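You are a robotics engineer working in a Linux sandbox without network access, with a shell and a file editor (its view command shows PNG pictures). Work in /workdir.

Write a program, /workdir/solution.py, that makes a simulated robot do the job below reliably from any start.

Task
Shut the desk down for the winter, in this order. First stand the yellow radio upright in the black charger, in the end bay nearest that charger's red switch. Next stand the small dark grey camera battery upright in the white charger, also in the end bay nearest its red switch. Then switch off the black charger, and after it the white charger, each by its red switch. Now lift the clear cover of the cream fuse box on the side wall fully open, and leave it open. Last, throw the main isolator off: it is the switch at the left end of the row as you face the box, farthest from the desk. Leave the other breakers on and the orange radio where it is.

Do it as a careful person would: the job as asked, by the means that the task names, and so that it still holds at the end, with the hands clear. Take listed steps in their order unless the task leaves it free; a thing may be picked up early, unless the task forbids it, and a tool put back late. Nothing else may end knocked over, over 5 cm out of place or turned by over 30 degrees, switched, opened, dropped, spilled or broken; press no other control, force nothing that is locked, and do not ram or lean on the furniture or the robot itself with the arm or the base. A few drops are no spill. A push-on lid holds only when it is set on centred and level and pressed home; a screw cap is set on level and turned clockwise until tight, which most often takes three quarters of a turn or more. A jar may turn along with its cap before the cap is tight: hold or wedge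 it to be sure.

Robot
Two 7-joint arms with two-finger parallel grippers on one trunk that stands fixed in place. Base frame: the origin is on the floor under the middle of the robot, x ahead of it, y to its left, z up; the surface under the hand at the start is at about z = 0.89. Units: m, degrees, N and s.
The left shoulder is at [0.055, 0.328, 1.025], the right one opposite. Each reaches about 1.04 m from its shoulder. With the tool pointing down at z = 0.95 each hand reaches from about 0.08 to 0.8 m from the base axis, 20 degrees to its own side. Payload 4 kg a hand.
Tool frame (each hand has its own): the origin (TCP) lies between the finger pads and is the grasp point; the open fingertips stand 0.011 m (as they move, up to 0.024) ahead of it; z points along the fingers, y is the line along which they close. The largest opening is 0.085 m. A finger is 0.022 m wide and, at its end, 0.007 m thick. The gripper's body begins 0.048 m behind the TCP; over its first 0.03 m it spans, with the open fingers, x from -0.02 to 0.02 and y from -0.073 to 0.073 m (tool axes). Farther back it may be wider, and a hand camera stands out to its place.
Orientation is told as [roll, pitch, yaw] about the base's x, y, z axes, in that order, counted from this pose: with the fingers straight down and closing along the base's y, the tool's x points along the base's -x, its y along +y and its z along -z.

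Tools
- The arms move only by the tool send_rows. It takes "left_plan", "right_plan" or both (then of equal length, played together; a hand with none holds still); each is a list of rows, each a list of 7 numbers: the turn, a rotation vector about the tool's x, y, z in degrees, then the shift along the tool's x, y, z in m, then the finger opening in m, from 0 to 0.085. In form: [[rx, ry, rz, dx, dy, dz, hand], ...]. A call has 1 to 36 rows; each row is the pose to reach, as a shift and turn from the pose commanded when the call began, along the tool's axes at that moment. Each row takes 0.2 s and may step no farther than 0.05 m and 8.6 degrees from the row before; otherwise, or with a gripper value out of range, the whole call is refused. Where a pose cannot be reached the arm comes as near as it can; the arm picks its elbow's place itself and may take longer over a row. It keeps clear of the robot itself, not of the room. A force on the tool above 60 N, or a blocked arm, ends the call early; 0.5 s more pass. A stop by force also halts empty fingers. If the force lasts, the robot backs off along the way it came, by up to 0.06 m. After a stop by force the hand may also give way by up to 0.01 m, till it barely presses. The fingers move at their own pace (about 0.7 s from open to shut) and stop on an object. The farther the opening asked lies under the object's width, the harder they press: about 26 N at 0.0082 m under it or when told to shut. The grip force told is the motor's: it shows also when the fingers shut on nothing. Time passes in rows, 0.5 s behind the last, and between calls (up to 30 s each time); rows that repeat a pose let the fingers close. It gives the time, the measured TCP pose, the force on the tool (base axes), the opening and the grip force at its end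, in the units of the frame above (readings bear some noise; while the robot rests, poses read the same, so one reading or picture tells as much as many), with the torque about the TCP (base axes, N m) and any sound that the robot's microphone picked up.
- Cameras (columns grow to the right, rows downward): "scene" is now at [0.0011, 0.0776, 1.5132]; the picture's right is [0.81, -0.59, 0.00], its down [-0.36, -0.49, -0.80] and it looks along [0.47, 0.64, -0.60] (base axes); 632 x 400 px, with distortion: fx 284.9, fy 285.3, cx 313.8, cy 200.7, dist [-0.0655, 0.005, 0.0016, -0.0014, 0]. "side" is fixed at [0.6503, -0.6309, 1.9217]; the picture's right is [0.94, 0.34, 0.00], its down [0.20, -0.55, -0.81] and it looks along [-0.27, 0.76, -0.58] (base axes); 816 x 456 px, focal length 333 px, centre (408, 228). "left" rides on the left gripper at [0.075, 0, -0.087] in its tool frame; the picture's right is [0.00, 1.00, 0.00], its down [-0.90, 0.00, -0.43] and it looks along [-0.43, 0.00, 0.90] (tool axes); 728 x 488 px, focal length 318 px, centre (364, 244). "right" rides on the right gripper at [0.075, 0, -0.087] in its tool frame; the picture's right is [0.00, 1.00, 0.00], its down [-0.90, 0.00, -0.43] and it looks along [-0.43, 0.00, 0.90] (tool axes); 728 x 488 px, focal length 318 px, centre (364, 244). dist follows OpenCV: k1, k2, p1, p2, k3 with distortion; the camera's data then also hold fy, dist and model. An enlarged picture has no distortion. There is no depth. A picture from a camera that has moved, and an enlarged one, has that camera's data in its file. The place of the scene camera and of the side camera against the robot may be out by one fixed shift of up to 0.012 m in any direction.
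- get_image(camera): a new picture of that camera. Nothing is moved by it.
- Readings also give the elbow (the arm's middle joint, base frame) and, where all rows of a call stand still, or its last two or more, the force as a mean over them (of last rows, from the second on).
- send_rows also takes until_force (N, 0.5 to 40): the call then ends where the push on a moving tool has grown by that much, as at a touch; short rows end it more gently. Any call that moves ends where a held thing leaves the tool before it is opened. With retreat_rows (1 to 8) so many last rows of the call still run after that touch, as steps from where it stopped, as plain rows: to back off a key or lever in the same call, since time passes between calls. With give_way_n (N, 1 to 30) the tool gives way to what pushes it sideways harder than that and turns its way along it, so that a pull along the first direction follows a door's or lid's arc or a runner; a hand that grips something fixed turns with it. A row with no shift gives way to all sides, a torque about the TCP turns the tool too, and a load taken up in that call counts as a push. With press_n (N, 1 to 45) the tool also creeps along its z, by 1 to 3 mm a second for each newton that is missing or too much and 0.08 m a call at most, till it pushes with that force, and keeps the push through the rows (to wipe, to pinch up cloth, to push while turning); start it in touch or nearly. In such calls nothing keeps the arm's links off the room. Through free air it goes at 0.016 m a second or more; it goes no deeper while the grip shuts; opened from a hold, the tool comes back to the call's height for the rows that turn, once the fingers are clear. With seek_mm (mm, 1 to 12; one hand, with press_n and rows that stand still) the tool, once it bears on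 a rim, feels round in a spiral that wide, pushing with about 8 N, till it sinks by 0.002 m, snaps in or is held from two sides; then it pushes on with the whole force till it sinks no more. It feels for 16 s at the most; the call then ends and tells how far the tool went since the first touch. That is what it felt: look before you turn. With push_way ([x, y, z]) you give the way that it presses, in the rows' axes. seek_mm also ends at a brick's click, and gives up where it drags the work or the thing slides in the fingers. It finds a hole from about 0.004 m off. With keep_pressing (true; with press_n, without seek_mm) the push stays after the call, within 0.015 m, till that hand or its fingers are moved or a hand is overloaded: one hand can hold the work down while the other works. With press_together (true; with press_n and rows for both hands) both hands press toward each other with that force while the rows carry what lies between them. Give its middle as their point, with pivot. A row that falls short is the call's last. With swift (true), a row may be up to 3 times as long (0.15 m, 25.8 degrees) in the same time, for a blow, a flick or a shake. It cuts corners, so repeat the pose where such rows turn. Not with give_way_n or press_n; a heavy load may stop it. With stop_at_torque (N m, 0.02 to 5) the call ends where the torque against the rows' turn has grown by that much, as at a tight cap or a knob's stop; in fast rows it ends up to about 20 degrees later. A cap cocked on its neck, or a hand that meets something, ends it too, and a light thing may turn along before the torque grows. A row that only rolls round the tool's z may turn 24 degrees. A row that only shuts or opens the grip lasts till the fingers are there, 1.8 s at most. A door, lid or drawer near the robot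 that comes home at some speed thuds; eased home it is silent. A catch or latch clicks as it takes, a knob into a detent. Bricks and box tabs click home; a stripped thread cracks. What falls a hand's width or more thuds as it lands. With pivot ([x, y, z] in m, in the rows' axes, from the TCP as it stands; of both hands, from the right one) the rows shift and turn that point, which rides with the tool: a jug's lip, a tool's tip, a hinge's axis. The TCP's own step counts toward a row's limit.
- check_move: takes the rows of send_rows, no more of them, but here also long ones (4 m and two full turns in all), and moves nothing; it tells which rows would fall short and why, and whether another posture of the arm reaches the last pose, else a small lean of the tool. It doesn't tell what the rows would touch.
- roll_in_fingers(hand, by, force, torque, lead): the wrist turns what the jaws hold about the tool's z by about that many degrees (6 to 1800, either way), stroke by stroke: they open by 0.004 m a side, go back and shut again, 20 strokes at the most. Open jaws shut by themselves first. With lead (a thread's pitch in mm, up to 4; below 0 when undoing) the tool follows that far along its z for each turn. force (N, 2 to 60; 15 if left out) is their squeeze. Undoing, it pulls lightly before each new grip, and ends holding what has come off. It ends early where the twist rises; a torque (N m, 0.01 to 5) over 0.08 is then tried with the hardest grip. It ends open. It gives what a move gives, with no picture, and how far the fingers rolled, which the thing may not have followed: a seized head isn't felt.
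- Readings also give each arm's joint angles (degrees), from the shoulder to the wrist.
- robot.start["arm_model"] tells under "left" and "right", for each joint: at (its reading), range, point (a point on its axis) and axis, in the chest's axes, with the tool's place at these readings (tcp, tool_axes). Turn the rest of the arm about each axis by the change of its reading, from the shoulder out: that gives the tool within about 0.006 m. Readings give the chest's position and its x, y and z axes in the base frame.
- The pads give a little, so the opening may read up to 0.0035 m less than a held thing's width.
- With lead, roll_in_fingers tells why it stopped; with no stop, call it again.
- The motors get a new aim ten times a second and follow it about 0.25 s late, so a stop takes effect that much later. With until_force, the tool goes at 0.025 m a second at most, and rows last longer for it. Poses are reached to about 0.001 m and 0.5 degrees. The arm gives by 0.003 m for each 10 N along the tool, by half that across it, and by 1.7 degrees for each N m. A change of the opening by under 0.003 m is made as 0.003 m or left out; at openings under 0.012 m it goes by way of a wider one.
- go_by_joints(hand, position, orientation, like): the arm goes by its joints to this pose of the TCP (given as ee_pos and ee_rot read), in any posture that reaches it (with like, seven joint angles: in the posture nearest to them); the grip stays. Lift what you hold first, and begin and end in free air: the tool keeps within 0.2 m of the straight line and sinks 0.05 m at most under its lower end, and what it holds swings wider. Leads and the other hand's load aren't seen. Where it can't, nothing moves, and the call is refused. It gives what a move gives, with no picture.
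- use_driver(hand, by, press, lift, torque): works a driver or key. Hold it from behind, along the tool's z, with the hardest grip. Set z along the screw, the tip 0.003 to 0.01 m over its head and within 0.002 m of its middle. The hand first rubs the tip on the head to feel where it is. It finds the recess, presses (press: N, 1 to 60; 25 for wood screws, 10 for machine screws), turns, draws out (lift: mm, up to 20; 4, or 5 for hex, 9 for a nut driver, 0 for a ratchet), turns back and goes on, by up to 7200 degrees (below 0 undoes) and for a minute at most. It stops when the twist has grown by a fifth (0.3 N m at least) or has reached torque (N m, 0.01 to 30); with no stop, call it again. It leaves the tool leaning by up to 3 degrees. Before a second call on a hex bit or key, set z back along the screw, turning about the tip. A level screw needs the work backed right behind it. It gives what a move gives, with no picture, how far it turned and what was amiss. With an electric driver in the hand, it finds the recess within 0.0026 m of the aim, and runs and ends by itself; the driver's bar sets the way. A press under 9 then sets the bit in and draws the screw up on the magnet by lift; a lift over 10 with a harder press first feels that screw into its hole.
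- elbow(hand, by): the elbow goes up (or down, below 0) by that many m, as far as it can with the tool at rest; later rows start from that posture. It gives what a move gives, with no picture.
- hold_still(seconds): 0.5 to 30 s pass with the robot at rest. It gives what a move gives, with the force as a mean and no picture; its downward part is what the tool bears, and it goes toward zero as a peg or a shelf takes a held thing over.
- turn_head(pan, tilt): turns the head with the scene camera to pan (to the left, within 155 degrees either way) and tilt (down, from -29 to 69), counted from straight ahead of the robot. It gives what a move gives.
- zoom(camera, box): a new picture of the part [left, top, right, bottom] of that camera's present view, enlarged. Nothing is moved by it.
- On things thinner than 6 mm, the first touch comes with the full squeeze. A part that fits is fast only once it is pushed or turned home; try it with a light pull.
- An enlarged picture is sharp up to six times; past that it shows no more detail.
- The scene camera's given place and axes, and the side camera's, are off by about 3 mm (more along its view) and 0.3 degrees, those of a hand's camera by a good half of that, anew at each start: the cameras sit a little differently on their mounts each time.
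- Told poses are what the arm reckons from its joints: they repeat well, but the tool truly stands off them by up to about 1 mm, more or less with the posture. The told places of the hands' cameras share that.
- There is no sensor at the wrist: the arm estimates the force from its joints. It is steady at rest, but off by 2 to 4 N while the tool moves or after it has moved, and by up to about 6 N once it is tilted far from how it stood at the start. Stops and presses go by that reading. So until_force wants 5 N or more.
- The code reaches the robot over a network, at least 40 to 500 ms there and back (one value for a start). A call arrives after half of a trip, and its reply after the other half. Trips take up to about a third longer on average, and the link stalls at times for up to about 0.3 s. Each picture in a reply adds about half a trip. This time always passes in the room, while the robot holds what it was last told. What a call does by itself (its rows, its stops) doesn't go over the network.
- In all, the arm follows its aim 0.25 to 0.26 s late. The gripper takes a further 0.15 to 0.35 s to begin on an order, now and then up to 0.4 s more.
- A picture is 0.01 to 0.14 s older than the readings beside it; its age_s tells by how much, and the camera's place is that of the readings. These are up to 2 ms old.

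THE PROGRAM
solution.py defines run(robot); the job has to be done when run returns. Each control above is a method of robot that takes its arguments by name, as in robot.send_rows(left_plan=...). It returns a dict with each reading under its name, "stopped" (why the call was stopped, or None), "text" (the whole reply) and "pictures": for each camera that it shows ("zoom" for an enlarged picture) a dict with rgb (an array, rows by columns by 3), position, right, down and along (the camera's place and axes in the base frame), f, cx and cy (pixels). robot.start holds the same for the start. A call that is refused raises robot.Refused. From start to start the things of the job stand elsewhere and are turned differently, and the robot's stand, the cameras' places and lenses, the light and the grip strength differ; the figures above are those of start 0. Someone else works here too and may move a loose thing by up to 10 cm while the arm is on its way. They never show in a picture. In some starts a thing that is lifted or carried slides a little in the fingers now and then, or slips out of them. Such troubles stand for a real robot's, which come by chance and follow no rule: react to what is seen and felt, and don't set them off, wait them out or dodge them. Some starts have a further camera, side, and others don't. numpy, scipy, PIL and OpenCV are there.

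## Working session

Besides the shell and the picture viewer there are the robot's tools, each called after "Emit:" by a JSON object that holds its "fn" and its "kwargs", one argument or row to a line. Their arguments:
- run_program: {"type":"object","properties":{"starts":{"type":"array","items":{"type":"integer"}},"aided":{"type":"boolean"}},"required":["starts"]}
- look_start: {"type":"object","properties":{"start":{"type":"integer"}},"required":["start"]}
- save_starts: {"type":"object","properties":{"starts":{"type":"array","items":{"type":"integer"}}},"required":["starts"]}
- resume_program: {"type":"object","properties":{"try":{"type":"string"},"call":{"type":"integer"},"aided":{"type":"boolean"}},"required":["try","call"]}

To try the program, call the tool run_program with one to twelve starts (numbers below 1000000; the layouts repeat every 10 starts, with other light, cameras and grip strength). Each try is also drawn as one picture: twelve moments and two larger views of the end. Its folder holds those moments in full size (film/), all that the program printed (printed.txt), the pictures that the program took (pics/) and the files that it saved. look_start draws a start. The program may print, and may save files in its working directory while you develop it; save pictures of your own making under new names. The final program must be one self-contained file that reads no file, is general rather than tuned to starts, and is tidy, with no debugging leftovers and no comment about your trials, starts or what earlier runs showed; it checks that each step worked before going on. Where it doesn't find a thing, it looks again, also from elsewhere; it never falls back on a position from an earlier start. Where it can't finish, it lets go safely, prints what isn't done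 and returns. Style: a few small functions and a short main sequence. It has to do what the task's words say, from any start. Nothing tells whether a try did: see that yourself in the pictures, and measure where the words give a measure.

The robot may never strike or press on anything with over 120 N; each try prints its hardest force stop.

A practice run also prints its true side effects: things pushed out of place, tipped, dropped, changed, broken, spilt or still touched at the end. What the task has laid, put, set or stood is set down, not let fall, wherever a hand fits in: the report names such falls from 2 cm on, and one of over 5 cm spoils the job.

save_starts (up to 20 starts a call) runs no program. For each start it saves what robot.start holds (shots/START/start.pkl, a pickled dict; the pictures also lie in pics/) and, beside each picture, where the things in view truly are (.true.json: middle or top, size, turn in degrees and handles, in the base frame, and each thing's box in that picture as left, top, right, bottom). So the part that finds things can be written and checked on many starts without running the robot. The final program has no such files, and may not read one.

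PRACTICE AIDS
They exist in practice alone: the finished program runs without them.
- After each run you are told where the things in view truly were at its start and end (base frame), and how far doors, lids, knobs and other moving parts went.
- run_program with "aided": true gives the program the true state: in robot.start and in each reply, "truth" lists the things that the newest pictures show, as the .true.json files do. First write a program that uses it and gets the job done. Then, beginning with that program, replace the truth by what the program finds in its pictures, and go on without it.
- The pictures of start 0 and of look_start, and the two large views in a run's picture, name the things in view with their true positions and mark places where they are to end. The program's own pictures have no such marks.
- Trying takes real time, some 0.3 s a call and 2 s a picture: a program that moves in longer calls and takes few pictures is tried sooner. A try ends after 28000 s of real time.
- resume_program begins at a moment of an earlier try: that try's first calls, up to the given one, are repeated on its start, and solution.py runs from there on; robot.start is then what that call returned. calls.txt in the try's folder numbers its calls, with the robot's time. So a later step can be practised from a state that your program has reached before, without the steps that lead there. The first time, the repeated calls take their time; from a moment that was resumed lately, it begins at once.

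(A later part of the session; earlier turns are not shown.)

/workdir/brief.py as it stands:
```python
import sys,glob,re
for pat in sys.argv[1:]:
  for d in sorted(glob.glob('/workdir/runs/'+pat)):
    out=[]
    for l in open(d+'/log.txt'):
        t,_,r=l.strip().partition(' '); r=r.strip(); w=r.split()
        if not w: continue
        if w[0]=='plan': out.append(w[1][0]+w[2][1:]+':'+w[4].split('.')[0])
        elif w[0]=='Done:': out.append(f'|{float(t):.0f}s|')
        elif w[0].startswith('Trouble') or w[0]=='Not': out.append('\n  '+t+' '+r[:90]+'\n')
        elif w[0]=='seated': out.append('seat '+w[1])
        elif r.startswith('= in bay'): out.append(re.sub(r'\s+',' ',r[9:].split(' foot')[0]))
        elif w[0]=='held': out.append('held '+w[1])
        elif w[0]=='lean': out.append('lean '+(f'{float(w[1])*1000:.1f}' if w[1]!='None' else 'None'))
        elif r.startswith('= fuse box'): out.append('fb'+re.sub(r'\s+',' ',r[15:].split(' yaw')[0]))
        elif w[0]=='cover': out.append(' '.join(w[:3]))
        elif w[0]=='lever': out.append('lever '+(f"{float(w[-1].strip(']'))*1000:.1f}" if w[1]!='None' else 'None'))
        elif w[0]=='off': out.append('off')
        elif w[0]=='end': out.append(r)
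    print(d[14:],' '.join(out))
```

```bash
cd /workdir && ls && ls runs | tail -20 && python3 brief.py '025*' | head -150
```

```text
__pycache__
brief.py
build.sh
dev
mont.py
pics
runs
shots
solution.py
src
src_old
start0
summ.py
v
022_start104
022_start106
023_start111
023_start112
023_start113
023_start115
023_start116
023_start118
024_start111
024_start114
024_start117
024_start119
024_start120
024_start121
025_start114
025_start121
025_start122
025_start123
025_start125
025_start131
025_start114 l0:1 r0:2 l0:2 |43s| l0:1 l0:0 off l0:1 off l1:9 held 0.94 l1:5 held 0.93 seat -0.8 [ 0. -1.] yaw 0.0 tilt 0 l0:2 |154s| l0:1 l0:1 l0:1 l3:7 off held 0.93 seat -0.5 [-0. 1.] yaw 0.0 tilt 1 l0:1 |230s| l0:2 lean 3.7 lean -5.4 |244s| l0:1 lean 3.3 lean -5.7 |258s| l0:2 l0:1 fb[ 0.8 -0.9 0.1] l0:0 l0:1 fb[ 1.6 -0.8 -0.4] l1:3 cover True 0.0020 |320s| fb[ 1.6 -0.8 -0.4] l0:2 l0:1 fb[ 3.4 -0.8 -1. ] l0:2 lever 0.7 lever -17.3 |360s| end real 795
025_start121 l0:1 r0:2 |33s| r0:1 r0:1 l1:10 held 0.85 l0:1 r0:6 held 0.92 seat -0.3 [-0.7 -0.7] yaw 1.0 tilt 0 r1:3 |156s| r0:1 r0:0 r0:1 r0:5 held 0.93 seat 0.8 [1.4 1.4] yaw 0.0 tilt 0 r0:1 |221s| r0:2 lean 2.7 lean -6.3 |235s| r0:1 lean 3.0 lean -5.4 |250s| r0:2 r0:2 r0:1 r0:1 r0:1 fb[-4.3 0.2 -1.3] r0:1 r0:1 l0:1 fb[ 5.6 -2.2 0.4] l0:2 cover True 0.0032 |328s| fb[ 5.6 -2.2 0.4] l0:1 l0:0 fb[ 1.4 -0.7 -0.6] l0:1 lever -0.0 lever -18.4 |357s| end real 815
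025_start122 l0:1 r0:2 |27s| l0:1 l0:1 l0:4 held 0.92 seat -0.2 [0. 0.] yaw 0.0 tilt 0 l0:2 |85s| l0:1 l0:1 l0:1 l2:8 held 0.95 seat -0.4 [0. 0.] yaw 0.0 tilt 1 l0:2 |167s| l0:2 lean 3.4 lean -5.6 |190s| l0:2 lean 2.6 lean -5.9 |213s| l0:1 l0:1 fb[-0.2 1.1 -1.7] l0:1 l0:1 fb[ 2.9 0.8 -1.5] l1:3 cover True 0.0012 |287s| fb[ 2.9 0.8 -1.5] l0:1 l0:1 fb[ 3. 0.5 -1.6] l0:2 lever 0.1 lever -18.7 |321s| end real 692
025_start123 l0:1 r0:2 |39s| r0:1 r0:1 r0:5 held 0.95 seat -0.9 [-1.4 -0. ] yaw 0.0 tilt 0 r0:2 |99s| r0:2 r0:1 r0:1 r0:5 held 0.94 seat 16.4 [-2.8 -0. ] yaw 1.0 tilt 0 held 0.93 seat -0.7 [1.4 1.4] yaw 1.0 tilt 0 r0:1 |168s| r0:2 lean 3.4 lean -5.1 |190s| r0:2 lean 3.0 lean -5.8 |212s| r5:5 r0:2 r0:2 fb[1.9 0.2 1.5] r0:0 r0:1 l0:1 fb[-8.3 2.6 1.5] l0:2 cover True 0.0022 |288s| fb[-8.3 2.6 1.5] l0:1 l0:0 fb[ 2.1 0.6 -0.4] l0:2 lever 0.8 lever -17.8 |317s| end real 731
025_start125 l0:1 r0:2 |29s| l0:1 l0:1 off l0:4 held 0.92 seat -0.2 [ 1. -1.] yaw 0.0 tilt 0 l1:3 |97s| l0:1 l0:1 l0:1 off l0:5 
  153.1 Trouble: stopped in row 17 (left hand): the held thing left the tool; the commanded pose i
 l0:0 l0:1 l0:0 l0:1 l0:9 held 0.88 l0:4 held 0.97 seat 0.8 [0. 0.] yaw 0.0 tilt 1 l0:1 |285s| l0:2 lean 3.1 lean -5.7 |307s| l0:1 lean 2.8 lean -5.5 |330s| l0:1 l0:1 fb[-0.2 0.7 0.9] l0:1 off l0:0 l0:1 fb[ 2.2 -1.2 2.4] l1:3 cover True 0.0045 |403s| fb[ 2.2 -1.2 2.4] l0:1 l0:1 fb[4. 0.1 0.9] l0:2 lever 0.2 lever -18.2 |441s| end real 984
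025_start131 l0:1 r0:2 |35s| r0:1 r0:1 l1:11 held 0.81 l0:1 r0:6 held 0.87 seat -1.0 [0. 0.] yaw 0.0 tilt 0 r1:4 |162s| r0:1 r0:0 r0:1 r0:5 held 0.94 seat -0.0 [0.7 0.7] yaw 0.0 tilt 1 r0:1 |229s| r1:4 lean 2.8 lean -6.3 |245s| r0:1 lean 2.8 lean -5.7 |258s| r0:2 r0:2 r0:1 r0:1 r0:1 fb[-1.7 -1.5 0.9] r0:1 r0:1 l0:1 fb[ 3.3 -2.4 1.5] l0:2 cover True 0.0029 |343s| fb[ 3.3 -2.4 1.5] l0:1 l0:0 fb[ 4.3 -1.5 0.5] l0:1 lever -0.8 lever -18.9 |374s| end real 851
```

```bash
cd /workdir && wc -l src/* && cat build.sh && cat src/1_geometry.py src/2_view.py
```

```text
  104 src/1_geometry.py
  120 src/2_view.py
  300 src/3_arm.py
  264 src/4_things.py
  418 src/5_steps.py
   50 src/debug.py
   18 src/t_gbj.py
   16 src/t_lie.py
   38 src/t_phys.py
    8 src/t_slip.py
   29 src/t_survey.py
   24 src/t_tog.py
   16 src/t_way.py
 1405 total
#!/bin/bash
# build.sh        -> debug build;  build.sh final -> clean build;  build.sh x.py -> debug build + x.py
cd /workdir/src
if [ "$1" = final ]; then cat [0-9]_*.py | grep -v '#D$' > ../solution.py; else cat [0-9]_*.py debug.py "$@" > ../solution.py; fi
python3 -m py_compile ../solution.py
"""Shut the desk down: dock the radio and the battery, switch both chargers off,
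open the fuse box and throw its main isolator.

Poses are 4x4 matrices in the base frame; lengths are in m, angles in degrees (joints in rad).
"""
from collections import namedtuple
from contextlib import suppress
from dataclasses import dataclass
from itertools import product, zip_longest
from math import dist

import cv2
import numpy as np
from scipy.ndimage import map_coordinates
from scipy.optimize import least_squares
from scipy.spatial.transform import Rotation
from scipy.special import softmax

DESK = 0.89
BASE = np.eye(4)
ALL = (-3, 3)


class Trouble(Exception):
    """A step did not work."""


class OutOfReach(Trouble):
    """No arm can make the move."""


# ---------------------------------------------------------------- geometry

def shift(x=0.0, y=0.0, z=0.0):
    pose = np.eye(4)
    pose[:3, 3] = x, y, z
    return pose


def turn(axes, *angles):
    pose = np.eye(4)
    pose[:3, :3] = Rotation.from_euler(axes, [angles], degrees=True).as_matrix()[0]
    return pose


def aim(azimuth, tilt):
    """Fingers swung from straight down by tilt towards azimuth; the camera hangs below them."""
    return turn("yz", 180 - tilt, azimuth)


def bearing(way):
    return np.degrees(np.arctan2(way[1], way[0]))


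def place(pose, points):
    """Points given in a pose's frame (or in each of many poses' frames), in the outer frame."""
    origin = pose[..., :3, 3] if np.ndim(points) == 1 else pose[..., None, :3, 3]
    return np.asarray(points) @ pose[..., :3, :3].swapaxes(-1, -2) + origin


def difference(a, b):
    """The turn (rotation vector) and the shift from pose a to pose b along a's axes, as a row of six."""
    step = np.linalg.inv(a) @ b
    spin = Rotation.from_matrix(step[..., :3, :3].reshape(-1, 3, 3)).as_rotvec(degrees=True)
    return np.concatenate([spin.reshape(*step.shape[:-2], 3), step[..., :3, 3]], -1)


def moved(pose, rows):
    """The pose after such a row (or after each of many)."""
    step = np.zeros((*rows.shape[:-1], 4, 4)) + np.eye(4)
    spin = Rotation.from_rotvec(rows[..., :3].reshape(-1, 3), degrees=True)
    step[..., :3, :3], step[..., :3, 3] = spin.as_matrix().reshape(*rows.shape[:-1], 3, 3), rows[..., 3:]
    return pose @ step


def apart(a, b):
    """The angle and the distance between two poses."""
    return np.linalg.norm(difference(a, b).reshape(2, 3), axis=1)


def through(poses, steps):
    """Poses at even steps along the straight lines that join the given ones, the first left out."""
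    poses = np.asarray(poses)
    starts, ends = poses[..., :-1, None, :, :], poses[..., 1:, None, :, :]
    path = moved(starts, difference(starts, ends) * np.linspace(0, 1, steps + 1)[1:, None])
    return path.reshape(*poses.shape[:-3], -1, 4, 4)


def box(pose, xs, ys, zs):
    """A box given by its spans in a pose's frame, as (middle pose, half sizes)."""
    low, high = np.transpose([xs, ys, zs])
    return pose @ shift(*(low + high) / 2), (high - low) / 2


def gap(centres, radii, boxes):
    """The least distance from each set of balls to the boxes."""
    points = centres.reshape(-1, 3).T
    least = np.ones(points.shape[1])
    for pose, half in boxes:
        out = (np.abs(pose[:3, :3].T @ (points - pose[:3, 3:])) - half[:, None]).clip(0)
        least = np.minimum(least, np.einsum("ij,ij->j", out, out))
    return (np.sqrt(least).reshape(centres.shape[:-1]) - radii).min(-1)


# ---------------------------------------------------------------- pictures

Blob = namedtuple("Blob", "pixels middle")


class View:
    """One picture: its colours, and where its pixels look."""

    def __init__(self, picture):
        self.rgb = picture["rgb"].astype(np.float32) / 255
        self.hue, self.saturation, self.value = cv2.split(
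            cv2.cvtColor(cv2.GaussianBlur(self.rgb, (0, 0), 0.7), cv2.COLOR_RGB2HSV))
        self.pose = shift(*picture["position"])
        self.pose[:3, :3] = np.transpose([picture[axis] for axis in ("right", "down", "along")])
        self.origin, self.size = self.pose[:3, 3], np.array(self.rgb.shape[1::-1])
        self.focus, self.centre = picture["f"], np.array([picture["cx"], picture["cy"]]) - 0.5

    def zoom(self, robot, camera, middle=None, share=1.0):
        """A new picture of this camera: the part around a pixel that spans a share of its view."""
        half = self.size * np.clip(share, 0.17, 1) / 2
        middle = np.clip(self.size / 2 if middle is None else middle, half, self.size - half)
        reply = robot.zoom(camera=camera, box=np.r_[middle - half, middle + half].round().astype(int).tolist())
        noted(reply)  #D
        return View(reply["pictures"]["zoom"])

    def pixels(self, points):
        seen = place(np.linalg.inv(self.pose), points)
        return self.centre + self.focus * seen[..., :2] / np.maximum(seen[..., 2:], 1e-3)

    def rays(self, pixels):
        rays = np.insert((pixels - self.centre) / self.focus, 2, 1, axis=-1) @ self.pose[:3, :3].T
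        return rays / np.linalg.norm(rays, axis=-1, keepdims=True)

    def meet(self, pixels, point, normal=(0, 0, 1)):
        """Where the pixels' rays meet the plane through a point."""
        rays = self.rays(pixels)
        return self.origin + rays * (np.dot(point - self.origin, normal) / (rays @ normal))[..., None]

    def at(self, image, points):
        """An image's values where the points show; zero outside it."""
        return map_coordinates(image.astype(np.float32), np.moveaxis(self.pixels(points), -1, 0)[::-1], order=1)

    def blobs(self, mask, least):
        """The mask's patches that show whole and have at least so many pixels, the largest first."""
        mask = cv2.morphologyEx(mask.astype(np.uint8), cv2.MORPH_CLOSE, np.ones((3, 3)))
        _, labels, stats, middles = cv2.connectedComponentsWithStats(mask)
        found = []
        for k in 1 + np.argsort(-stats[1:, 4])[:60]:
            if stats[k, 4] >= least:
                pixels = np.argwhere(labels == k)[:, ::-1]
                if pixels.min() > 0 and (pixels < self.size - 1).all():
                    found.append(Blob(pixels, middles[k]))
        return found

    def tangents(self, blob):
        """Outward normals of planes through the camera that touch a blob all round."""
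        angles = np.linspace(0, 2 * np.pi, 48, endpoint=False)
        ways = np.c_[np.cos(angles), np.sin(angles)]
        reach = ((blob.pixels - self.centre) @ ways.T).max(0) + 0.9
        normals = np.c_[ways, -reach / self.focus] @ self.pose[:3, :3].T
        return normals / np.linalg.norm(normals, axis=1, keepdims=True)

    def hued(self, low, high, saturation):
        return ((self.hue - low) % 360 < high - low) & (self.saturation > saturation) & (self.value > 0.1)

    def yellow(self):
        return self.hued(32, 65, 0.72)

    def orange(self):
        return self.hued(13, 30, 0.74)

    def wood(self):
        return self.hued(15, 38, 0.25) & (self.saturation < 0.72)

    def dark_grey(self, lightest=0.65):
        """Darker and less coloured than the wood."""
        wood = self.wood() & (self.value > np.median(self.value) / 2)
        value, chroma = (part / (part[wood].mean() if wood.any() else 1e-3)
                         for part in (self.value + 0.01, self.value * self.saturation + 0.01))
        return (value < lightest) & (chroma < 0.5) & (value + chroma < 1)

    def near_black(self):
        return self.dark_grey(0.45)

    def darkness(self):
        return 1 - np.log(self.value + 0.03)

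    def vividness(self):
        return 1 + 1.5 * self.value * self.saturation / (self.value + 0.1)

    def reddish(self):
        """Redder than what is around it, as a red thing is even behind tinted plastic."""
        red, green, blue = cv2.split(cv2.GaussianBlur(self.rgb, (0, 0), 1) + 0.02)
        redness = (128 + 120 * (red - green) / (red + green)).astype(np.uint8)
        return (redness > cv2.medianBlur(redness, 101) + 9.0) & (red - green > 1.5 * (green - blue))

    def lamps(self):
        """The bright cores within a green glow."""
        red, green, blue = cv2.split(self.rgb)
        glow = cv2.GaussianBlur((green - 1.1 * np.maximum(red, blue)).clip(0), (0, 0), 2)
        brightest = cv2.dilate(green, np.ones((41, 41)))
        return (cv2.dilate(glow, np.ones((5, 5))) > 0.004) & (green > np.maximum(0.55, 0.87 * brightest))


def settle(pose, frame, spreads, errors):
    """The pose moved, within about the spreads along a frame's axes, to where its errors are least."""
    rest = np.linalg.inv(frame) @ pose
    free = np.diag(spreads)[np.nonzero(spreads)]
    fit = least_squares(lambda x: np.r_[errors(moved(frame, x @ free) @ rest), x], np.zeros(len(free)),
                        loss="soft_l1", max_nfev=25)
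    return moved(frame, fit.x @ free) @ rest


def crossing(origins, rays):
    """The point nearest to the rays, and by how much the worst one misses it."""
    across = np.eye(3) - np.einsum("ni,nj->nij", rays, rays)
    point = np.linalg.solve(across.sum(0), np.einsum("nij,nj->i", across, origins))
    return point, np.linalg.norm(np.cross(point - origins, rays), axis=1).max()
```

```bash
cd /workdir && cat src/3_arm.py
```

```text
# ---------------------------------------------------------------- the arms

RANDOM = np.random.default_rng(0)
STUCK = 1000
SQUEEZE = 0.012
LINK_RADII = np.array([0.055, 0.055, 0.055, 0.078, 0.055, 0.055, 0.055, 0.068])
Option = namedtuple("Option", "cost poses opening note")


def tip(opening):
    """How far the fingertips stand ahead of the TCP."""
    return np.sqrt(0.057 ** 2 - (opening / 2 - 0.005) ** 2) - 0.033


def hand_balls(opening):
    """Rows of x, y, z and radius that wrap the gripper, its camera and the wrist."""
    y, z = opening / 2, tip(opening)
    half = [(x, y + 0.004, z - back, 0.005) for x in (-0.0075, 0.0075) for back in (0.0035, 0.016, 0.03)]
    half += [(x, y + 0.014, z - 0.046, 0.014) for x in (-0.008, 0.008)]
    half += [(0, 0.03 + y * 0.6, -0.04, 0.022), (0, 0.046 + y * 0.25, -0.062, 0.024),
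             (0, 0.02, -0.075, 0.028), (0.057, 0.03, -0.152, 0.026)]
    middle = [(0, 0, -back, 0.044) for back in (0.105, 0.14, 0.18, 0.22)]
    middle += [(0, 0, -0.265, 0.052), (0.085, 0, -0.097, 0.025), (0.055, 0, -0.105, 0.018)]
    return np.array(half + [(x, -y, z, r) for x, y, z, r in half] + middle)


def bent(ways, spread):
    """The ways with their first two poses moved at random."""
    scatter = RANDOM.normal(size=(len(ways), 1, 6)) + 0.5 * RANDOM.normal(size=(len(ways), 2, 6))
    scatter *= spread * RANDOM.random((len(ways), 1, 1)) * [30, 30, 50, 0.12, 0.12, 0.12]
    ways = ways.copy()
    ways[:, :2, :3, :3] = (moved(BASE, scatter) @ ways[:, :2])[..., :3, :3]
    ways[:, :2, :3, 3] += scatter[..., 3:]
    return ways


class Arm:
    """One arm's kinematics (for many postures at once) and its moves."""

    def __init__(self, robot, readings, hand):
        self.robot, self.readings, self.hand, self.opening = robot, readings, hand, 0.085
        model = readings["arm_model"][hand]
        chest = shift(*readings["chest position"])
        chest[:3, :3] = np.transpose(readings["chest axes"])
        self.zero = np.radians(model["at"])
        self.low, self.high = np.radians(model["range"]).T
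        self.points = place(chest, model["point"])
        self.axes = np.array([chest[:3, :3] @ axis / np.linalg.norm(axis) for axis in model["axis"]])
        self.tool = chest @ shift(*model["tcp"])
        self.tool[:3, :3] = chest[:3, :3] @ np.transpose(model["tool_axes"])
        self.aside = shift(0.12, 0.6 if hand == "left" else -0.6, 1.2)
        self.lens = View(readings["pictures"][hand])
        self.eye = np.linalg.inv(self.pose) @ self.lens.pose

    def read(self, name):
        return self.readings[f"{self.hand}_{name}"]

    @property
    def posture(self):
        return np.radians(self.read("joint angles"))

    @property
    def pose(self):
        return shift(*self.read("ee_pos")) @ turn("xyz", *self.read("ee_rot")) @ aim(0, 0)

    def forward(self, q):
        """Tool poses, joint points and joint axes."""
        chain, points, axes = np.tile(np.eye(4), (len(q), 1, 1)), [], []
        for point, axis, angle in zip(self.points, self.axes, (q - self.zero).T):
            points.append(place(chain, point))
            axes.append(chain[:, :3, :3] @ axis)
            chain[:, :3, :3] = chain[:, :3, :3] @ Rotation.from_rotvec(np.outer(angle, axis)).as_matrix()
            chain[:, :3, 3] = points[-1] - chain[:, :3, :3] @ point
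        return chain @ self.tool, np.stack(points, 1), np.stack(axes, 1)

    def track(self, q, goals):
        """The least joint moves from q to near goals, as the arm makes them, and by how much they miss."""
        for _ in range(3):
            tools, points, axes = self.forward(q)
            spin = Rotation.from_matrix(goals[:, :3, :3] @ tools[:, :3, :3].swapaxes(1, 2)).as_rotvec()
            miss = np.c_[goals[:, :3, 3] - tools[:, :3, 3], 0.3 * spin]
            rates = np.concatenate([np.cross(axes, tools[:, None, :3, 3] - points), 0.3 * axes], 2)
            step = rates @ np.linalg.solve(rates.swapaxes(1, 2) @ rates + 1e-4 * np.eye(6), miss[..., None])
            q = q + step[..., 0]
        return q, np.linalg.norm(miss, axis=1)

    def solve(self, goals):
        """Postures for the goals, found from random ones; not all of them come out right."""
        q = self.posture + 2 * RANDOM.random((len(goals), 1)) * RANDOM.normal(size=(len(goals), 7))
        for _ in range(6):
            q += (self.track(q, goals)[0] - q).clip(-0.7, 0.7)
        return (q + np.pi) % (2 * np.pi) - np.pi

    def detours(self, goals, postures, spread):
        """For each goal, a way to it by two random poses: near the straight line, or near the joints' own way."""
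        straight = through(np.stack([np.broadcast_to(self.pose, goals.shape), goals], 1), 3)
        swung = [self.forward(q)[0] for q in np.linspace(self.posture, postures, 4)[1:3]]
        ways = np.where(RANDOM.random((len(goals), 1, 1, 1)) < 1 / 3, straight, np.stack([*swung, goals], 1))
        ways[:, :2, 2, 3] += 0.12 * RANDOM.random((len(goals), 1))
        return bent(ways, spread)

    def spans(self, poses):
        """Whether the arm can fold and stretch to all these tool poses."""
        stretch = np.linalg.norm(place(np.array(poses), [0, 0, -0.3095]) - self.points[1], axis=1)
        return 0.27 < stretch.min() and stretch.max() < 0.73

    def balls(self, q):
        """Centres of the balls that wrap the links, and of those that wrap the hand."""
        tools, points, _ = self.forward(q)
        shoulder, elbow, wrist = points[:, 1], points[:, 3], points[:, 5]
        links = [shoulder + (elbow - shoulder) * k for k in (0.4, 0.6, 0.8, 1)]
        links += [elbow + (wrist - elbow) * k for k in (0.25, 0.5, 0.75, 1)]
        return np.stack(links, 1), place(tools, hand_balls(self.opening)[:, :3])

    def margins(self, q, boxes, hand_boxes):
        """How far the joints are from their stops, and the arm from the boxes and from itself."""
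        links, hand = self.balls(q)
        radii = hand_balls(self.opening)[:, 3]
        own = (np.linalg.norm(hand[:, :, None] - links[:, None, :3], axis=-1) - radii[:, None] - 0.06).min((1, 2))
        room = np.min([own, gap(links, LINK_RADII, boxes), gap(hand, radii, hand_boxes)], 0)
        return np.minimum(q - self.low, self.high - q).min(1), room

    def follow(self, q, cost, paths, boxes, hand_boxes):
        """The postures at the paths' ends, and the cost of getting there: STUCK and more for each step not made."""
        q, cost, worst = q.copy(), cost.copy(), np.zeros(len(q))
        alive = np.flatnonzero(cost < STUCK)
        slack_now, room_now = self.margins(self.posture[None], boxes, hand_boxes)
        for count, goals in enumerate(paths.swapaxes(0, 1)):
            cost[cost >= STUCK] += 1
            if not len(alive):
                continue
            after, miss = self.track(q[alive], goals[alive])
            slack, room = self.margins(after, boxes, hand_boxes)
            swing = np.abs(after - q[alive])
            good = (miss < 0.002) & (swing.max(1) < 0.5) & (slack > min(0.09, slack_now[0] + 0.01 * (count - 1)))
            good &= room > min(0.012, room_now[0] + 0.002 * (count - 1))
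            strain = 2 * np.exp(-slack.clip(0) / 0.12) + 2 * np.exp(-room.clip(0) / 0.02) + swing.max(1)
            worst[alive] = np.maximum(worst[alive], strain)
            cost[alive] += np.where(good, 0.06 * swing.sum(1) + 0.02 * strain, STUCK)
            q[alive] = after
            alive = alive[good]
        return q, cost + worst

    def send(self, poses, pace=0.035, **limits):
        """Move through the poses along straight lines; tells why it stopped early, if it did."""
        path = [self.pose]
        for pose in poses:
            angle, distance = apart(path[-1], pose)
            path += list(through([path[-1], pose], 1 + int(max(distance / pace, angle / 7))))
        for first in range(0, len(path) - 1, 36):
            rows = difference(path[first], np.array(path[first + 1:first + 37])).tolist()
            plan = {f"{self.hand}_plan": [row + [self.opening] for row in rows]}
            self.readings.update(self.robot.send_rows(**plan, **limits))
            if self.readings["stopped"]:
                break
        return self.readings["stopped"]

    def move(self, *poses, **limits):
        """Move through the poses and make sure of having arrived."""
        stopped = self.send(poses, **limits)
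        angle, distance = apart(self.pose, poses[-1])
        if stopped or distance > 0.008 or angle > 3:
            raise Trouble(stopped or f"the {self.hand} hand fell {distance:.3f} m short")

    def grip(self, opening):
        if abs(opening - self.opening) > 0.001:
            self.opening = float(opening)
            self.readings.update(self.robot.send_rows(**{f"{self.hand}_plan": [[0] * 6 + [self.opening]] * 6}))

    def clasp(self, width):
        self.grip(width - SQUEEZE)

    def holds(self):
        """Whether the fingers have stopped on something of the width that they clasped."""
        return abs(self.read("gripper_width") - self.opening - SQUEEZE) < 0.005

    def view(self, point=None, size=None):
        """The hand camera's picture: all of it, or a part of about that size around a point."""
        if point is None:
            return self.lens.zoom(self.robot, self.hand)
        seen = place(np.linalg.inv(self.pose @ self.eye), point)
        middle = self.lens.pixels(place(self.lens.pose, seen))
        return self.lens.zoom(self.robot, self.hand, middle, size * self.lens.focus / seen[2] / self.lens.size[1])

    def gaze(self, point, distance, attitude):
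        """The tool pose with that attitude from which the camera has the point in sight, clear of the fingers."""
        return shift(*point) @ attitude @ shift(0.3 * distance, 0, -0.95 * distance) @ shift(*-self.eye[:3, 3])


class Cell:
    """The robot with both its arms, and what they must not touch."""

    def __init__(self, robot, things):
        self.robot, self.readings, self.things = robot, dict(robot.start), list(things)
        self.arms = [Arm(robot, self.readings, hand) for hand in ("left", "right")]
        self.lens = View(self.readings["pictures"]["scene"])
        self.body = [box(BASE, (-0.1, -0.01), (-0.045, 0.045), (0, 1.5)),
                     box(BASE, (-0.17, 0.06), (-0.115, 0.115), (1.44, 1.7))]
        self.body += [box(shift(*arm.points[0]), (-0.05, 0.05), (-0.05, 0.05), (-0.5, 0.18)) for arm in self.arms]
        self.side_wall = None
        self.desk = [box(BASE, ALL, ALL, (0, DESK))]
        self.room = [box(BASE, (0.15, 2), ALL, (0, DESK + 0.2)), box(BASE, (0.62, 2), ALL, ALL),
                     box(BASE, ALL, (0.8, 2), ALL), box(BASE, ALL, (-2, -0.8), ALL)]

    def view(self, pan, tilt):
        """The enlarged middle of what the head sees in that direction."""
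        self.readings.update(self.robot.turn_head(pan=float(pan), tilt=float(tilt)))
        return self.lens.zoom(self.robot, "scene", share=0.5)

    def loose(self, *left_out):
        return [thing for thing in self.things if isinstance(thing, Thing) and thing not in left_out]

    def boxes(self, *left_out):
        known = [thing for thing in self.things if thing.pose is not None and thing not in left_out]
        return self.room + [solid for thing in known for solid in thing.solids()]

    def risk(self, poses, balls, *left_out):
        """A cost for how near balls that ride on the tool come to anything; infinite if they touch it."""
        centres = place(through(poses, 12), balls[:, :3])
        desk, room = (gap(centres, balls[:, 3], boxes).min() for boxes in (self.desk, self.body + self.boxes(*left_out)))
        return 4 * np.exp(-room / 0.012) if min(desk, room) > 0 else np.inf

    def rest_of_robot(self, arm):
        other = self.arms[arm is self.arms[0]]
        links, hand = other.balls(other.posture[None])
        return self.body + [(shift(*centre), np.full(3, 0.07)) for centre in (*links[0], *hand[0, [0, 12, -3, -5, -7]])]

    def search(self, arm, options, avoid):
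        """Round by round, the arm's best (cost, arm, way, posture, option): new ways, and the best ones varied."""
        options = [option for option in options if option.cost < np.inf and arm.spans(option.poses)]
        if not options:
            return
        costs = np.array([option.cost for option in options], float)
        tasks = through([[option.poses[0], *option.poses] for option in options], 9)[:, 8:]
        robot = self.rest_of_robot(arm)
        boxes, best = robot + self.desk + self.boxes(), ()
        tried = RANDOM.choice(len(options), 1000, p=softmax(-costs / 3))
        ends = arm.solve(tasks[tried, 0])
        promise = arm.follow(ends, costs[tried], tasks[tried], [*boxes, *avoid], robot)[1]
        promise += 0.06 * np.abs(ends - arm.posture).sum(1)
        for effort, spread in enumerate((0.5, 1, 1, 1.5, 1.5, 2, 2, 2.5) if promise.min() < STUCK else ()):
            picks = RANDOM.choice(len(tried), 600, p=softmax(-promise / (1 + effort)))
            which, new = tried[picks], arm.detours(tasks[tried[picks], 0], ends[picks], spread)
            if len(best):
                which[:len(best)], new[:len(best)] = chosen[best], bent(ways[best], 0.3)
            chosen, ways = which, new
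            paths = through(np.insert(ways, 0, arm.pose, 1), 10)
            q, cost = arm.follow(np.tile(arm.posture, (600, 1)), costs[chosen], paths, boxes, boxes)
            cost = arm.follow(q, cost, tasks[chosen], [*boxes, *avoid], robot)[1]
            best = np.argsort(cost)[:30].repeat(8)
            yield cost[best[0]], arm, ways[best[0]], q[best[0]], options[chosen[best[0]]]

    def choose(self, options, arms, avoid):
        """The best option that an arm can get to and go through: (arm, way there, posture there, option)."""
        least, best = min((option.cost for option in options), default=0), (STUCK,)
        for effort, found in enumerate(zip_longest(*(self.search(arm, options, avoid) for arm in arms))):
            best = min(best, *filter(None, found), key=lambda one: one[0])
            if best[0] < least + 3 + 1.5 * effort:
                break
        if len(best) == 1:
            raise OutOfReach("it is out of reach")
        print(f"   plan {best[1].hand} e{effort} cost {best[0]:.1f} own {best[4].cost:.1f}/{least:.1f} of {len(options)}")  #D
        return best[1:]

    def rehearse(self, options):
        """What the best of the options costs after one round of searching."""
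        return min(next(self.search(arm, options, ()), (STUCK,))[0] for arm in self.arms)

    def reach(self, options, arms, avoid=()):
        """Choose among the options and take one of these arms to the first pose: (arm, the option's note)."""
        for _ in range(3):
            arm, way, posture, option = self.choose(options, arms, avoid)
            arm.move(*way)
            if np.abs(arm.posture - posture).max() > 0.1: print("   off by", np.degrees(arm.posture - posture).round())  #D
            if np.abs(arm.posture - posture).max() < 0.25:
                break
            arms = [arm]
        arm.grip(option.opening)
        return arm, option.note

    def busy(self):
        return [arm for arm in self.arms if apart(arm.pose, arm.aside)[1] > 0.05]

    def rest(self):
        """Take the arms aside, out of the head's sight of the desk."""
        for arm in self.busy():
            options = [Option(0, [arm.aside @ aim(azimuth, 0)], arm.opening, None) for azimuth in range(0, 360, 45)]
            with suppress(OutOfReach):
                self.reach(options, [arm], [box(BASE, (0.27, 1), (-0.45, 0.45), (1, 2))])

    def begin(self, options):
        """Begin one of the options: with the arm that is at work if it can, or else afresh with either."""
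        options = [option for option in options if option.cost < np.inf]
        if self.busy() and any(arm.spans(option.poses) for arm in self.arms for option in options):
            with suppress(OutOfReach):
                return self.reach(options, self.busy())
            self.rest()
        return self.reach(options, self.arms)
```

```bash
cd /workdir && cat src/4_things.py
```

```text
# ---------------------------------------------------------------- the things

@dataclass(eq=False)
class Thing:
    """A loose box with rounded edges. Its frame is at the middle of its foot: x across its thickness, z up."""
    name: str
    colours: list       # each of a view: its mask
    tone: callable      # of a view: an image that falls off at its edges
    size: tuple         # thickness, width and height of the body
    rounding: float
    cap: tuple          # the same for what stands on top of it: the aerial, or the tab
    cap_colour: callable
    least_score: float
    holds: tuple        # tilts of the fingers, how far their tips go past its near face, and how far below its top
    pose: np.ndarray = None

    def corners(self, inset=0.0):
        x, y, z = self.size
        return np.array(list(product((inset - x / 2, x / 2 - inset), (inset - y / 2, y / 2 - inset), (inset, z - inset))))

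    def points(self):
        x, y, z = self.size
        return np.array(list(product((-x / 2, x / 2), np.linspace(-y / 2, y / 2, 4), np.linspace(0, z, 4))))

    def middle(self, pose=None):
        return place(self.pose if pose is None else pose, [0, 0, self.size[2] / 2])

    def solids(self, pose=None, spare=0.004):
        (x, y, z), (cap_x, cap_y, cap_z) = self.size, self.cap
        return [box(self.pose if pose is None else pose, (-a / 2 - spare, a / 2 + spare), (-b / 2 - spare, b / 2 + spare), (0, c + spare))
                for a, b, c in ((x, y, z), (cap_x, cap_y, z + cap_z))]

    def outline(self, view, pose):
        """Points on the body's outline as the camera sees it, and the outward normals there."""
        corners, points, normals = place(pose, self.corners(self.rounding)), [], []
        for a, b in ((a, a + bit) for a in range(8) for bit in (1, 2, 4) if not a & bit):
            normal = np.cross(corners[a] - view.origin, corners[b] - view.origin)
            normal *= np.sign(normal @ (view.origin - self.middle(pose))) / np.linalg.norm(normal)
            if ((corners - view.origin) @ normal).max() < 1e-9:
                count = int(40 * dist(corners[a], corners[b]) / sum(self.size)) + 2
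                points += list(np.linspace(corners[a], corners[b], count) + self.rounding * normal)
                normals += [normal] * count
        return np.array(points), np.array(normals)

    def trace(self, view, pose, frame, spreads, reach, leeway=0.0):
        """The pose near the given one that fits the edges in the picture, and the share of the outline that they
        bear out. Leeway is the part of a misfit in size that is let pass."""
        tone, pixel = self.tone(view), dist(view.origin, self.middle(pose)) / view.focus
        for span in (max(reach, 3 * pixel), max(reach / 2, 3 * pixel), 3 * pixel):
            points, normals = self.outline(view, pose)
            offsets = np.arange(-span, span, pixel / 3)
            inner, outer = (view.at(tone, points[:, None] + (offsets + side)[:, None] * normals[:, None])
                            for side in (-1.5 * pixel, 1.5 * pixel))
            falls = (inner - outer) * (outer > 0)
            sharp = falls.max(1) > 0.12
            trust = sharp * np.where(normals @ pose[:3, 2] > 0.3, 0.4, 1)       # the cap spoils the upper edge
            edges, own = points + normals * offsets[falls.argmax(1), None], place(np.linalg.inv(pose), points)

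            def misses(trial):
                off = ((place(trial, own) - edges) * normals).sum(1)
                return off - leeway * np.median(off)

            pose = settle(pose, frame, spreads, lambda trial: np.arcsinh(trust * misses(trial) / (span / 4)))
        return pose, np.mean(sharp & (np.abs(misses(pose)) < 0.8 * pixel + 0.016 * self.size[2]))

    def capped(self, view, pose):
        """How much of the cap's colour shows along lines through where the cap is in that pose."""
        spots = [[(0, y, self.size[2] + z) for z in self.cap[2] * np.linspace(0.3, 0.8, 6)]
                 for y in self.cap[1] * np.linspace(-0.4, 0.4, 5)]
        return view.at(self.cap_colour(view), place(pose, spots)).mean(1)

    def resting(self, view, blob):
        """For each way of resting on the desk, the pose that fits a blob best, if any does."""
        (x, y, z), normals, corners = self.size, view.tangents(blob), self.corners(self.rounding)

        def misses(trial):
            return (((place(trial, corners) - view.origin) @ normals.T).max(0) + self.rounding) / 0.001

        def topness(trial):
            lines = self.capped(view, trial)
            return lines.max() - lines.min() / 2

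        for attitude, level in ((BASE, z / 2), (turn("y", 90), x / 2), (turn("x", 90), y / 2)):
            frame = shift(*view.meet(blob.middle, [0, 0, DESK + level]))
            guesses = [frame @ turn("z", azimuth) @ attitude @ shift(z=-z / 2) for azimuth in (0, 60, 120)]
            if min(np.abs(misses(guess)).mean() for guess in guesses) < 250 * y:
                fits = [settle(guess, frame, [0, 0, 60, 0.05, 0.05, 0], misses) for guess in guesses]
                pose = min(fits, key=lambda trial: np.abs(misses(trial)).sum())
                flipped = pose @ shift(z=z) @ np.linalg.inv(attitude) @ turn("z", 180) @ attitude
                if np.abs(misses(pose)).mean() < 100 * y:
                    yield pose if attitude is BASE else max(pose, flipped, key=topness)

    def find(self, view):
        """Look for it on the desk; from afar and in doubt, it is taken to stand upright."""
        record("find", self.name, self.pose)  #D
        wood, orange, fits = view.wood(), view.orange(), []
        blobs = [blob for colour in self.colours for blob in view.blobs(colour(view), 60)]
        known = [] if self.pose is None else [self.pose]
        for pose in [pose for blob in blobs for pose in self.resting(view, blob)] + known:
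            ring = [(*self.middle(pose)[:2] + 0.07 * np.array([np.cos(a), np.sin(a)]), DESK) for a in range(19)]
            if view.at(wood, np.array(ring)).mean() > 0.25:
                pose, share = self.trace(view, pose, shift(*self.middle(pose)), [0, 0, 10, 0.005, 0.005, 0], 0.004, 0.4)
                points, normals = self.outline(view, pose)
                if view.at(orange, points + 0.006 * normals).mean() < 0.3:      # or it is the other radio's aerial
                    fits.append((share * (0.6 + 0.4 * self.capped(view, pose).max()), pose))
        doubt = 1.1 * (view.origin[2] - DESK)
        score, pose = max(fits, key=lambda fit: fit[0] * (1 + doubt * fit[1][2, 2]), default=(0, None))
        if fits: print(f"   {self.name}: score {score:.2f}", tell(pose), sorted(round(float(m), 2) for m, _ in fits)[::-1][:4])  #D
        if score > self.least_score:        # its turn comes out truer where its height is left free
            turned, _ = self.trace(view, pose, shift(*self.middle(pose)), [0, 0, 10, 0.005, 0.005, 0.002], 0.004, 0.4)
            self.pose = shift(*self.middle(pose) - self.middle(turned)) @ turned
        return score > self.least_score


@dataclass(eq=False)
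class Charger:
    """Its frame is on the floor of the end bay by the switch: x to the back, y along the row of bays."""
    name: str
    pitch: float
    rim: float          # the height of the bays' collars
    depth: float        # their outer size from front to back
    pivot: tuple        # of the switch
    pose: np.ndarray = None
    load: Thing = None
    FLOOR = DESK + 0.025

    def lamps(self):
        return np.array([(-0.0322, k * self.pitch, -0.0025) for k in range(4)])

    def solids(self):
        """The body, the collars, the switch and what stands in the bay."""
        x, y, _ = self.pivot
        return [box(self.pose, (-0.086, 0.046), (y - 0.032, 3 * self.pitch - y + 0.032), (-0.025, -0.003)),
                box(self.pose, (-self.depth / 2, self.depth / 2), (-0.42 * self.pitch, 3.42 * self.pitch), (0, self.rim)),
                box(self.pose, (x - 0.016, x + 0.016), (y - 0.008, y + 0.008), (0, 0.021)),
                *(self.load.solids(self.pose) if self.load else ())]

    def lean(self, view, pose):
        """How far behind its pivot the middle of the red switch stands; None if it is not in sight."""
        middle = place(pose, self.pivot) + [0, 0, 0.013]
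        for blob in view.blobs(view.hued(-15, 11, 0.55), 12):
            offset = (view.meet(blob.middle, middle) - middle) @ pose[:3, :3]
            if np.linalg.norm(offset) < 0.015:
                return offset[0]

    def rows(self, view):
        """Poses that put three or more of its lamps on lit displays."""
        level = [0, 0, self.FLOOR + self.lamps()[0, 2]]
        mask = cv2.dilate(view.lamps().astype(np.uint8), np.ones((5, 5)))
        spots = np.array([view.meet(blob.middle, level) for blob in view.blobs(mask, 1)])
        guesses = [shift(*a) @ turn("z", bearing(b - a) - 90) @ shift(*-self.lamps()[k])
                   for a, b, k in product(spots, spots, range(3)) if abs(dist(a, b) / self.pitch - 1) < 0.13]
        return [pose for guess in guesses if (pose := self.measure(view, guess, 3)) is not None]

    def find(self, view):
        """Look for its row of lamps with the red switch by the first, or else for that row where it was."""
        rows = self.rows(view)
        found = [pose for pose in rows if self.lean(view, pose) is not None]
        found += [pose for pose in rows if self.pose is not None and (apart(pose, self.pose) < (20, 0.03)).all()]
        if found:
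            self.pose = found[0]
            print(f"   {self.name}: found of {len(rows)}", tell(self.pose))  #D
        return bool(found)

    def refit(self, view):
        """Measure it afresh from close by, where only a part of it may show."""
        record("refit", self.name, self.pose)  #D
        if not self.find(view):
            pose = self.measure(view, self.pose, 1)
            if pose is None:
                raise Trouble(f"the {self.name} is not where it was")
            self.pose = pose

    def displays(self, view, pose):
        """For each bay, the lit spots of its display, in the charger's frame."""
        spots = view.meet(np.argwhere(view.lamps())[:, ::-1], place(pose, self.lamps()[0]))
        spots = place(np.linalg.inv(pose), spots)
        for lamp in self.lamps():
            lit = spots[np.linalg.norm(spots - lamp, axis=1) < 0.03]
            yield lit[np.abs(lit[:, 0] - np.median(lit[:, 0])) < 0.006] if len(lit) else lit

    def charges(self, view):
        """Whether the display by the switch shows tall figures in place of its dashes."""
        self.refit(view)
        lit = next(self.displays(view, self.pose))
        print("   display", len(lit), lit.std(0).round(4) if len(lit) else "")  #D
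        return len(lit) > 3 and lit[:, 0].std() > 0.0022 and self.lean(view, self.pose) is not None

    def measure(self, view, pose, least):
        """Its pose, measured near the given one by the dashes that show whole; None if too few do."""
        lamps, pixels, pixel = [], [], dist(view.origin, pose[:3, 3]) / view.focus
        for lamp, lit in zip(self.lamps(), self.displays(view, pose)):
            if len(lit) > 3 and -0.7 * pixel < lit[:, 1].std() - 0.0065 < 0.002 and lit[:, 0].std() < 0.0025:
                lamps.append(lamp)
                pixels.append(view.pixels(place(pose, lit.mean(0))))
                STATE.setdefault("stds", []).append((lit[:, 1].std(), lit[:, 0].std(), dist(view.origin, pose[:3, 3])))  #D
        if len(lamps) >= least:
            def errors(trial):
                return (view.pixels(place(trial, lamps)) - pixels).ravel() / 0.4

            pose = settle(pose, pose, [0, 0, 4, 0.05, 0.05, 0.002], errors)
            if least < 3: print(f"   {self.name}: {len(lamps)} lamps, err {np.abs(errors(pose)).max():.1f}", tell(pose))  #D
            return pose if np.abs(errors(pose)).max() < 6 else None


@dataclass(eq=False)
class FuseBox:
    """Its frame is at the middle of the cover's hinge: x into the wall, y to the left, z up."""
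    name: str = "fuse box"
    pose: np.ndarray = None
    is_open: bool = False
    LEVER = np.array([-0.024, 0.116, -0.041])

    def solids(self):
        """The room that the cover may take."""
        return [box(self.pose, (-0.15, 0), (-0.15, 0.15), (-0.015 if self.is_open else -0.145, 0.08))]

    def lever(self, view, pose):
        """Where the red lever shows, from its place when on; None if it is not in sight."""
        middle = place(pose, self.LEVER)
        for blob in view.blobs(view.reddish(), 25):
            spots = (view.meet(blob.pixels, middle, pose[:3, 0]) - middle) @ pose[:3, :3]
            if np.linalg.norm(spots.mean(0)) < 0.03 and 0.018 < np.ptp(spots[:, 1]) < 0.045 and np.ptp(spots[:, 2]) < 0.04:
                return spots.mean(0)

    def shows(self, view, pose):
        """Whether the lever is there, with the even, pale strip of the case above the darker cover."""
        strip, panel = (view.at(view.value, place(pose, [(0, y, z) for y in np.linspace(0.05, 0.12, 8) for z in zs]))
                        for zs in ((0.015, 0.03), (-0.07, -0.08)))
        low, middle, high = np.percentile(strip, (25, 50, 75))
        cased = self.is_open or (low > 0.7 * high and middle > 1.1 * np.median(panel) > 0)
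        return cased and self.lever(view, pose) is not None

    def find(self, views, wall):
        """Look for a red patch that two pictures agree on; the wall's frame tells how the box is turned."""
        earlier = []
        for view in views:
            rays = [view.rays(blob.middle) for blob in view.blobs(view.reddish(), 25)[:25]]
            for (other, other_ray), ray in product(earlier, rays):
                if ray @ other_ray < np.cos(np.radians(17)):
                    point, miss = crossing(np.array([view.origin, other.origin]), np.array([ray, other_ray]))
                    pose = shift(*point - wall[:3, 3]) @ wall @ shift(*-self.LEVER)
                    if miss < 0.004 and self.shows(view, pose) and self.shows(other, pose):
                        self.pose = pose
                        return True
            earlier += [(view, ray) for ray in rays]
        return False


def loose_things():
    radio = dict(tone=View.vividness, size=(0.034, 0.056, 0.115), rounding=0.008, cap=(0.012, 0.042, 0.069),
                 cap_colour=View.dark_grey, least_score=0.4, holds=((45, 52, 58, 62, 66, 85, 115), (0.023,), 0.036))
    battery = dict(tone=View.darkness, size=(0.013, 0.034, 0.042), rounding=0.002, cap=(0.002, 0.013, 0.006),
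                   cap_colour=lambda view: view.hued(5, 28, 0.6), least_score=0.65,
                   holds=((25, 35, 45, 58, 80, 115), (0.0105, 0.0055), 0.014))
    return (Thing("yellow radio", [View.yellow], **radio), Thing("orange radio", [View.orange], **radio),
            Thing("battery", [View.dark_grey, View.near_black], **battery))


def chargers():
    return (Charger("black charger", 0.085, 0.020, 0.049, (-0.064, -0.023, -0.003)),
            Charger("white charger", 0.062, 0.017, 0.028, (-0.064, -0.011, -0.003)))
```

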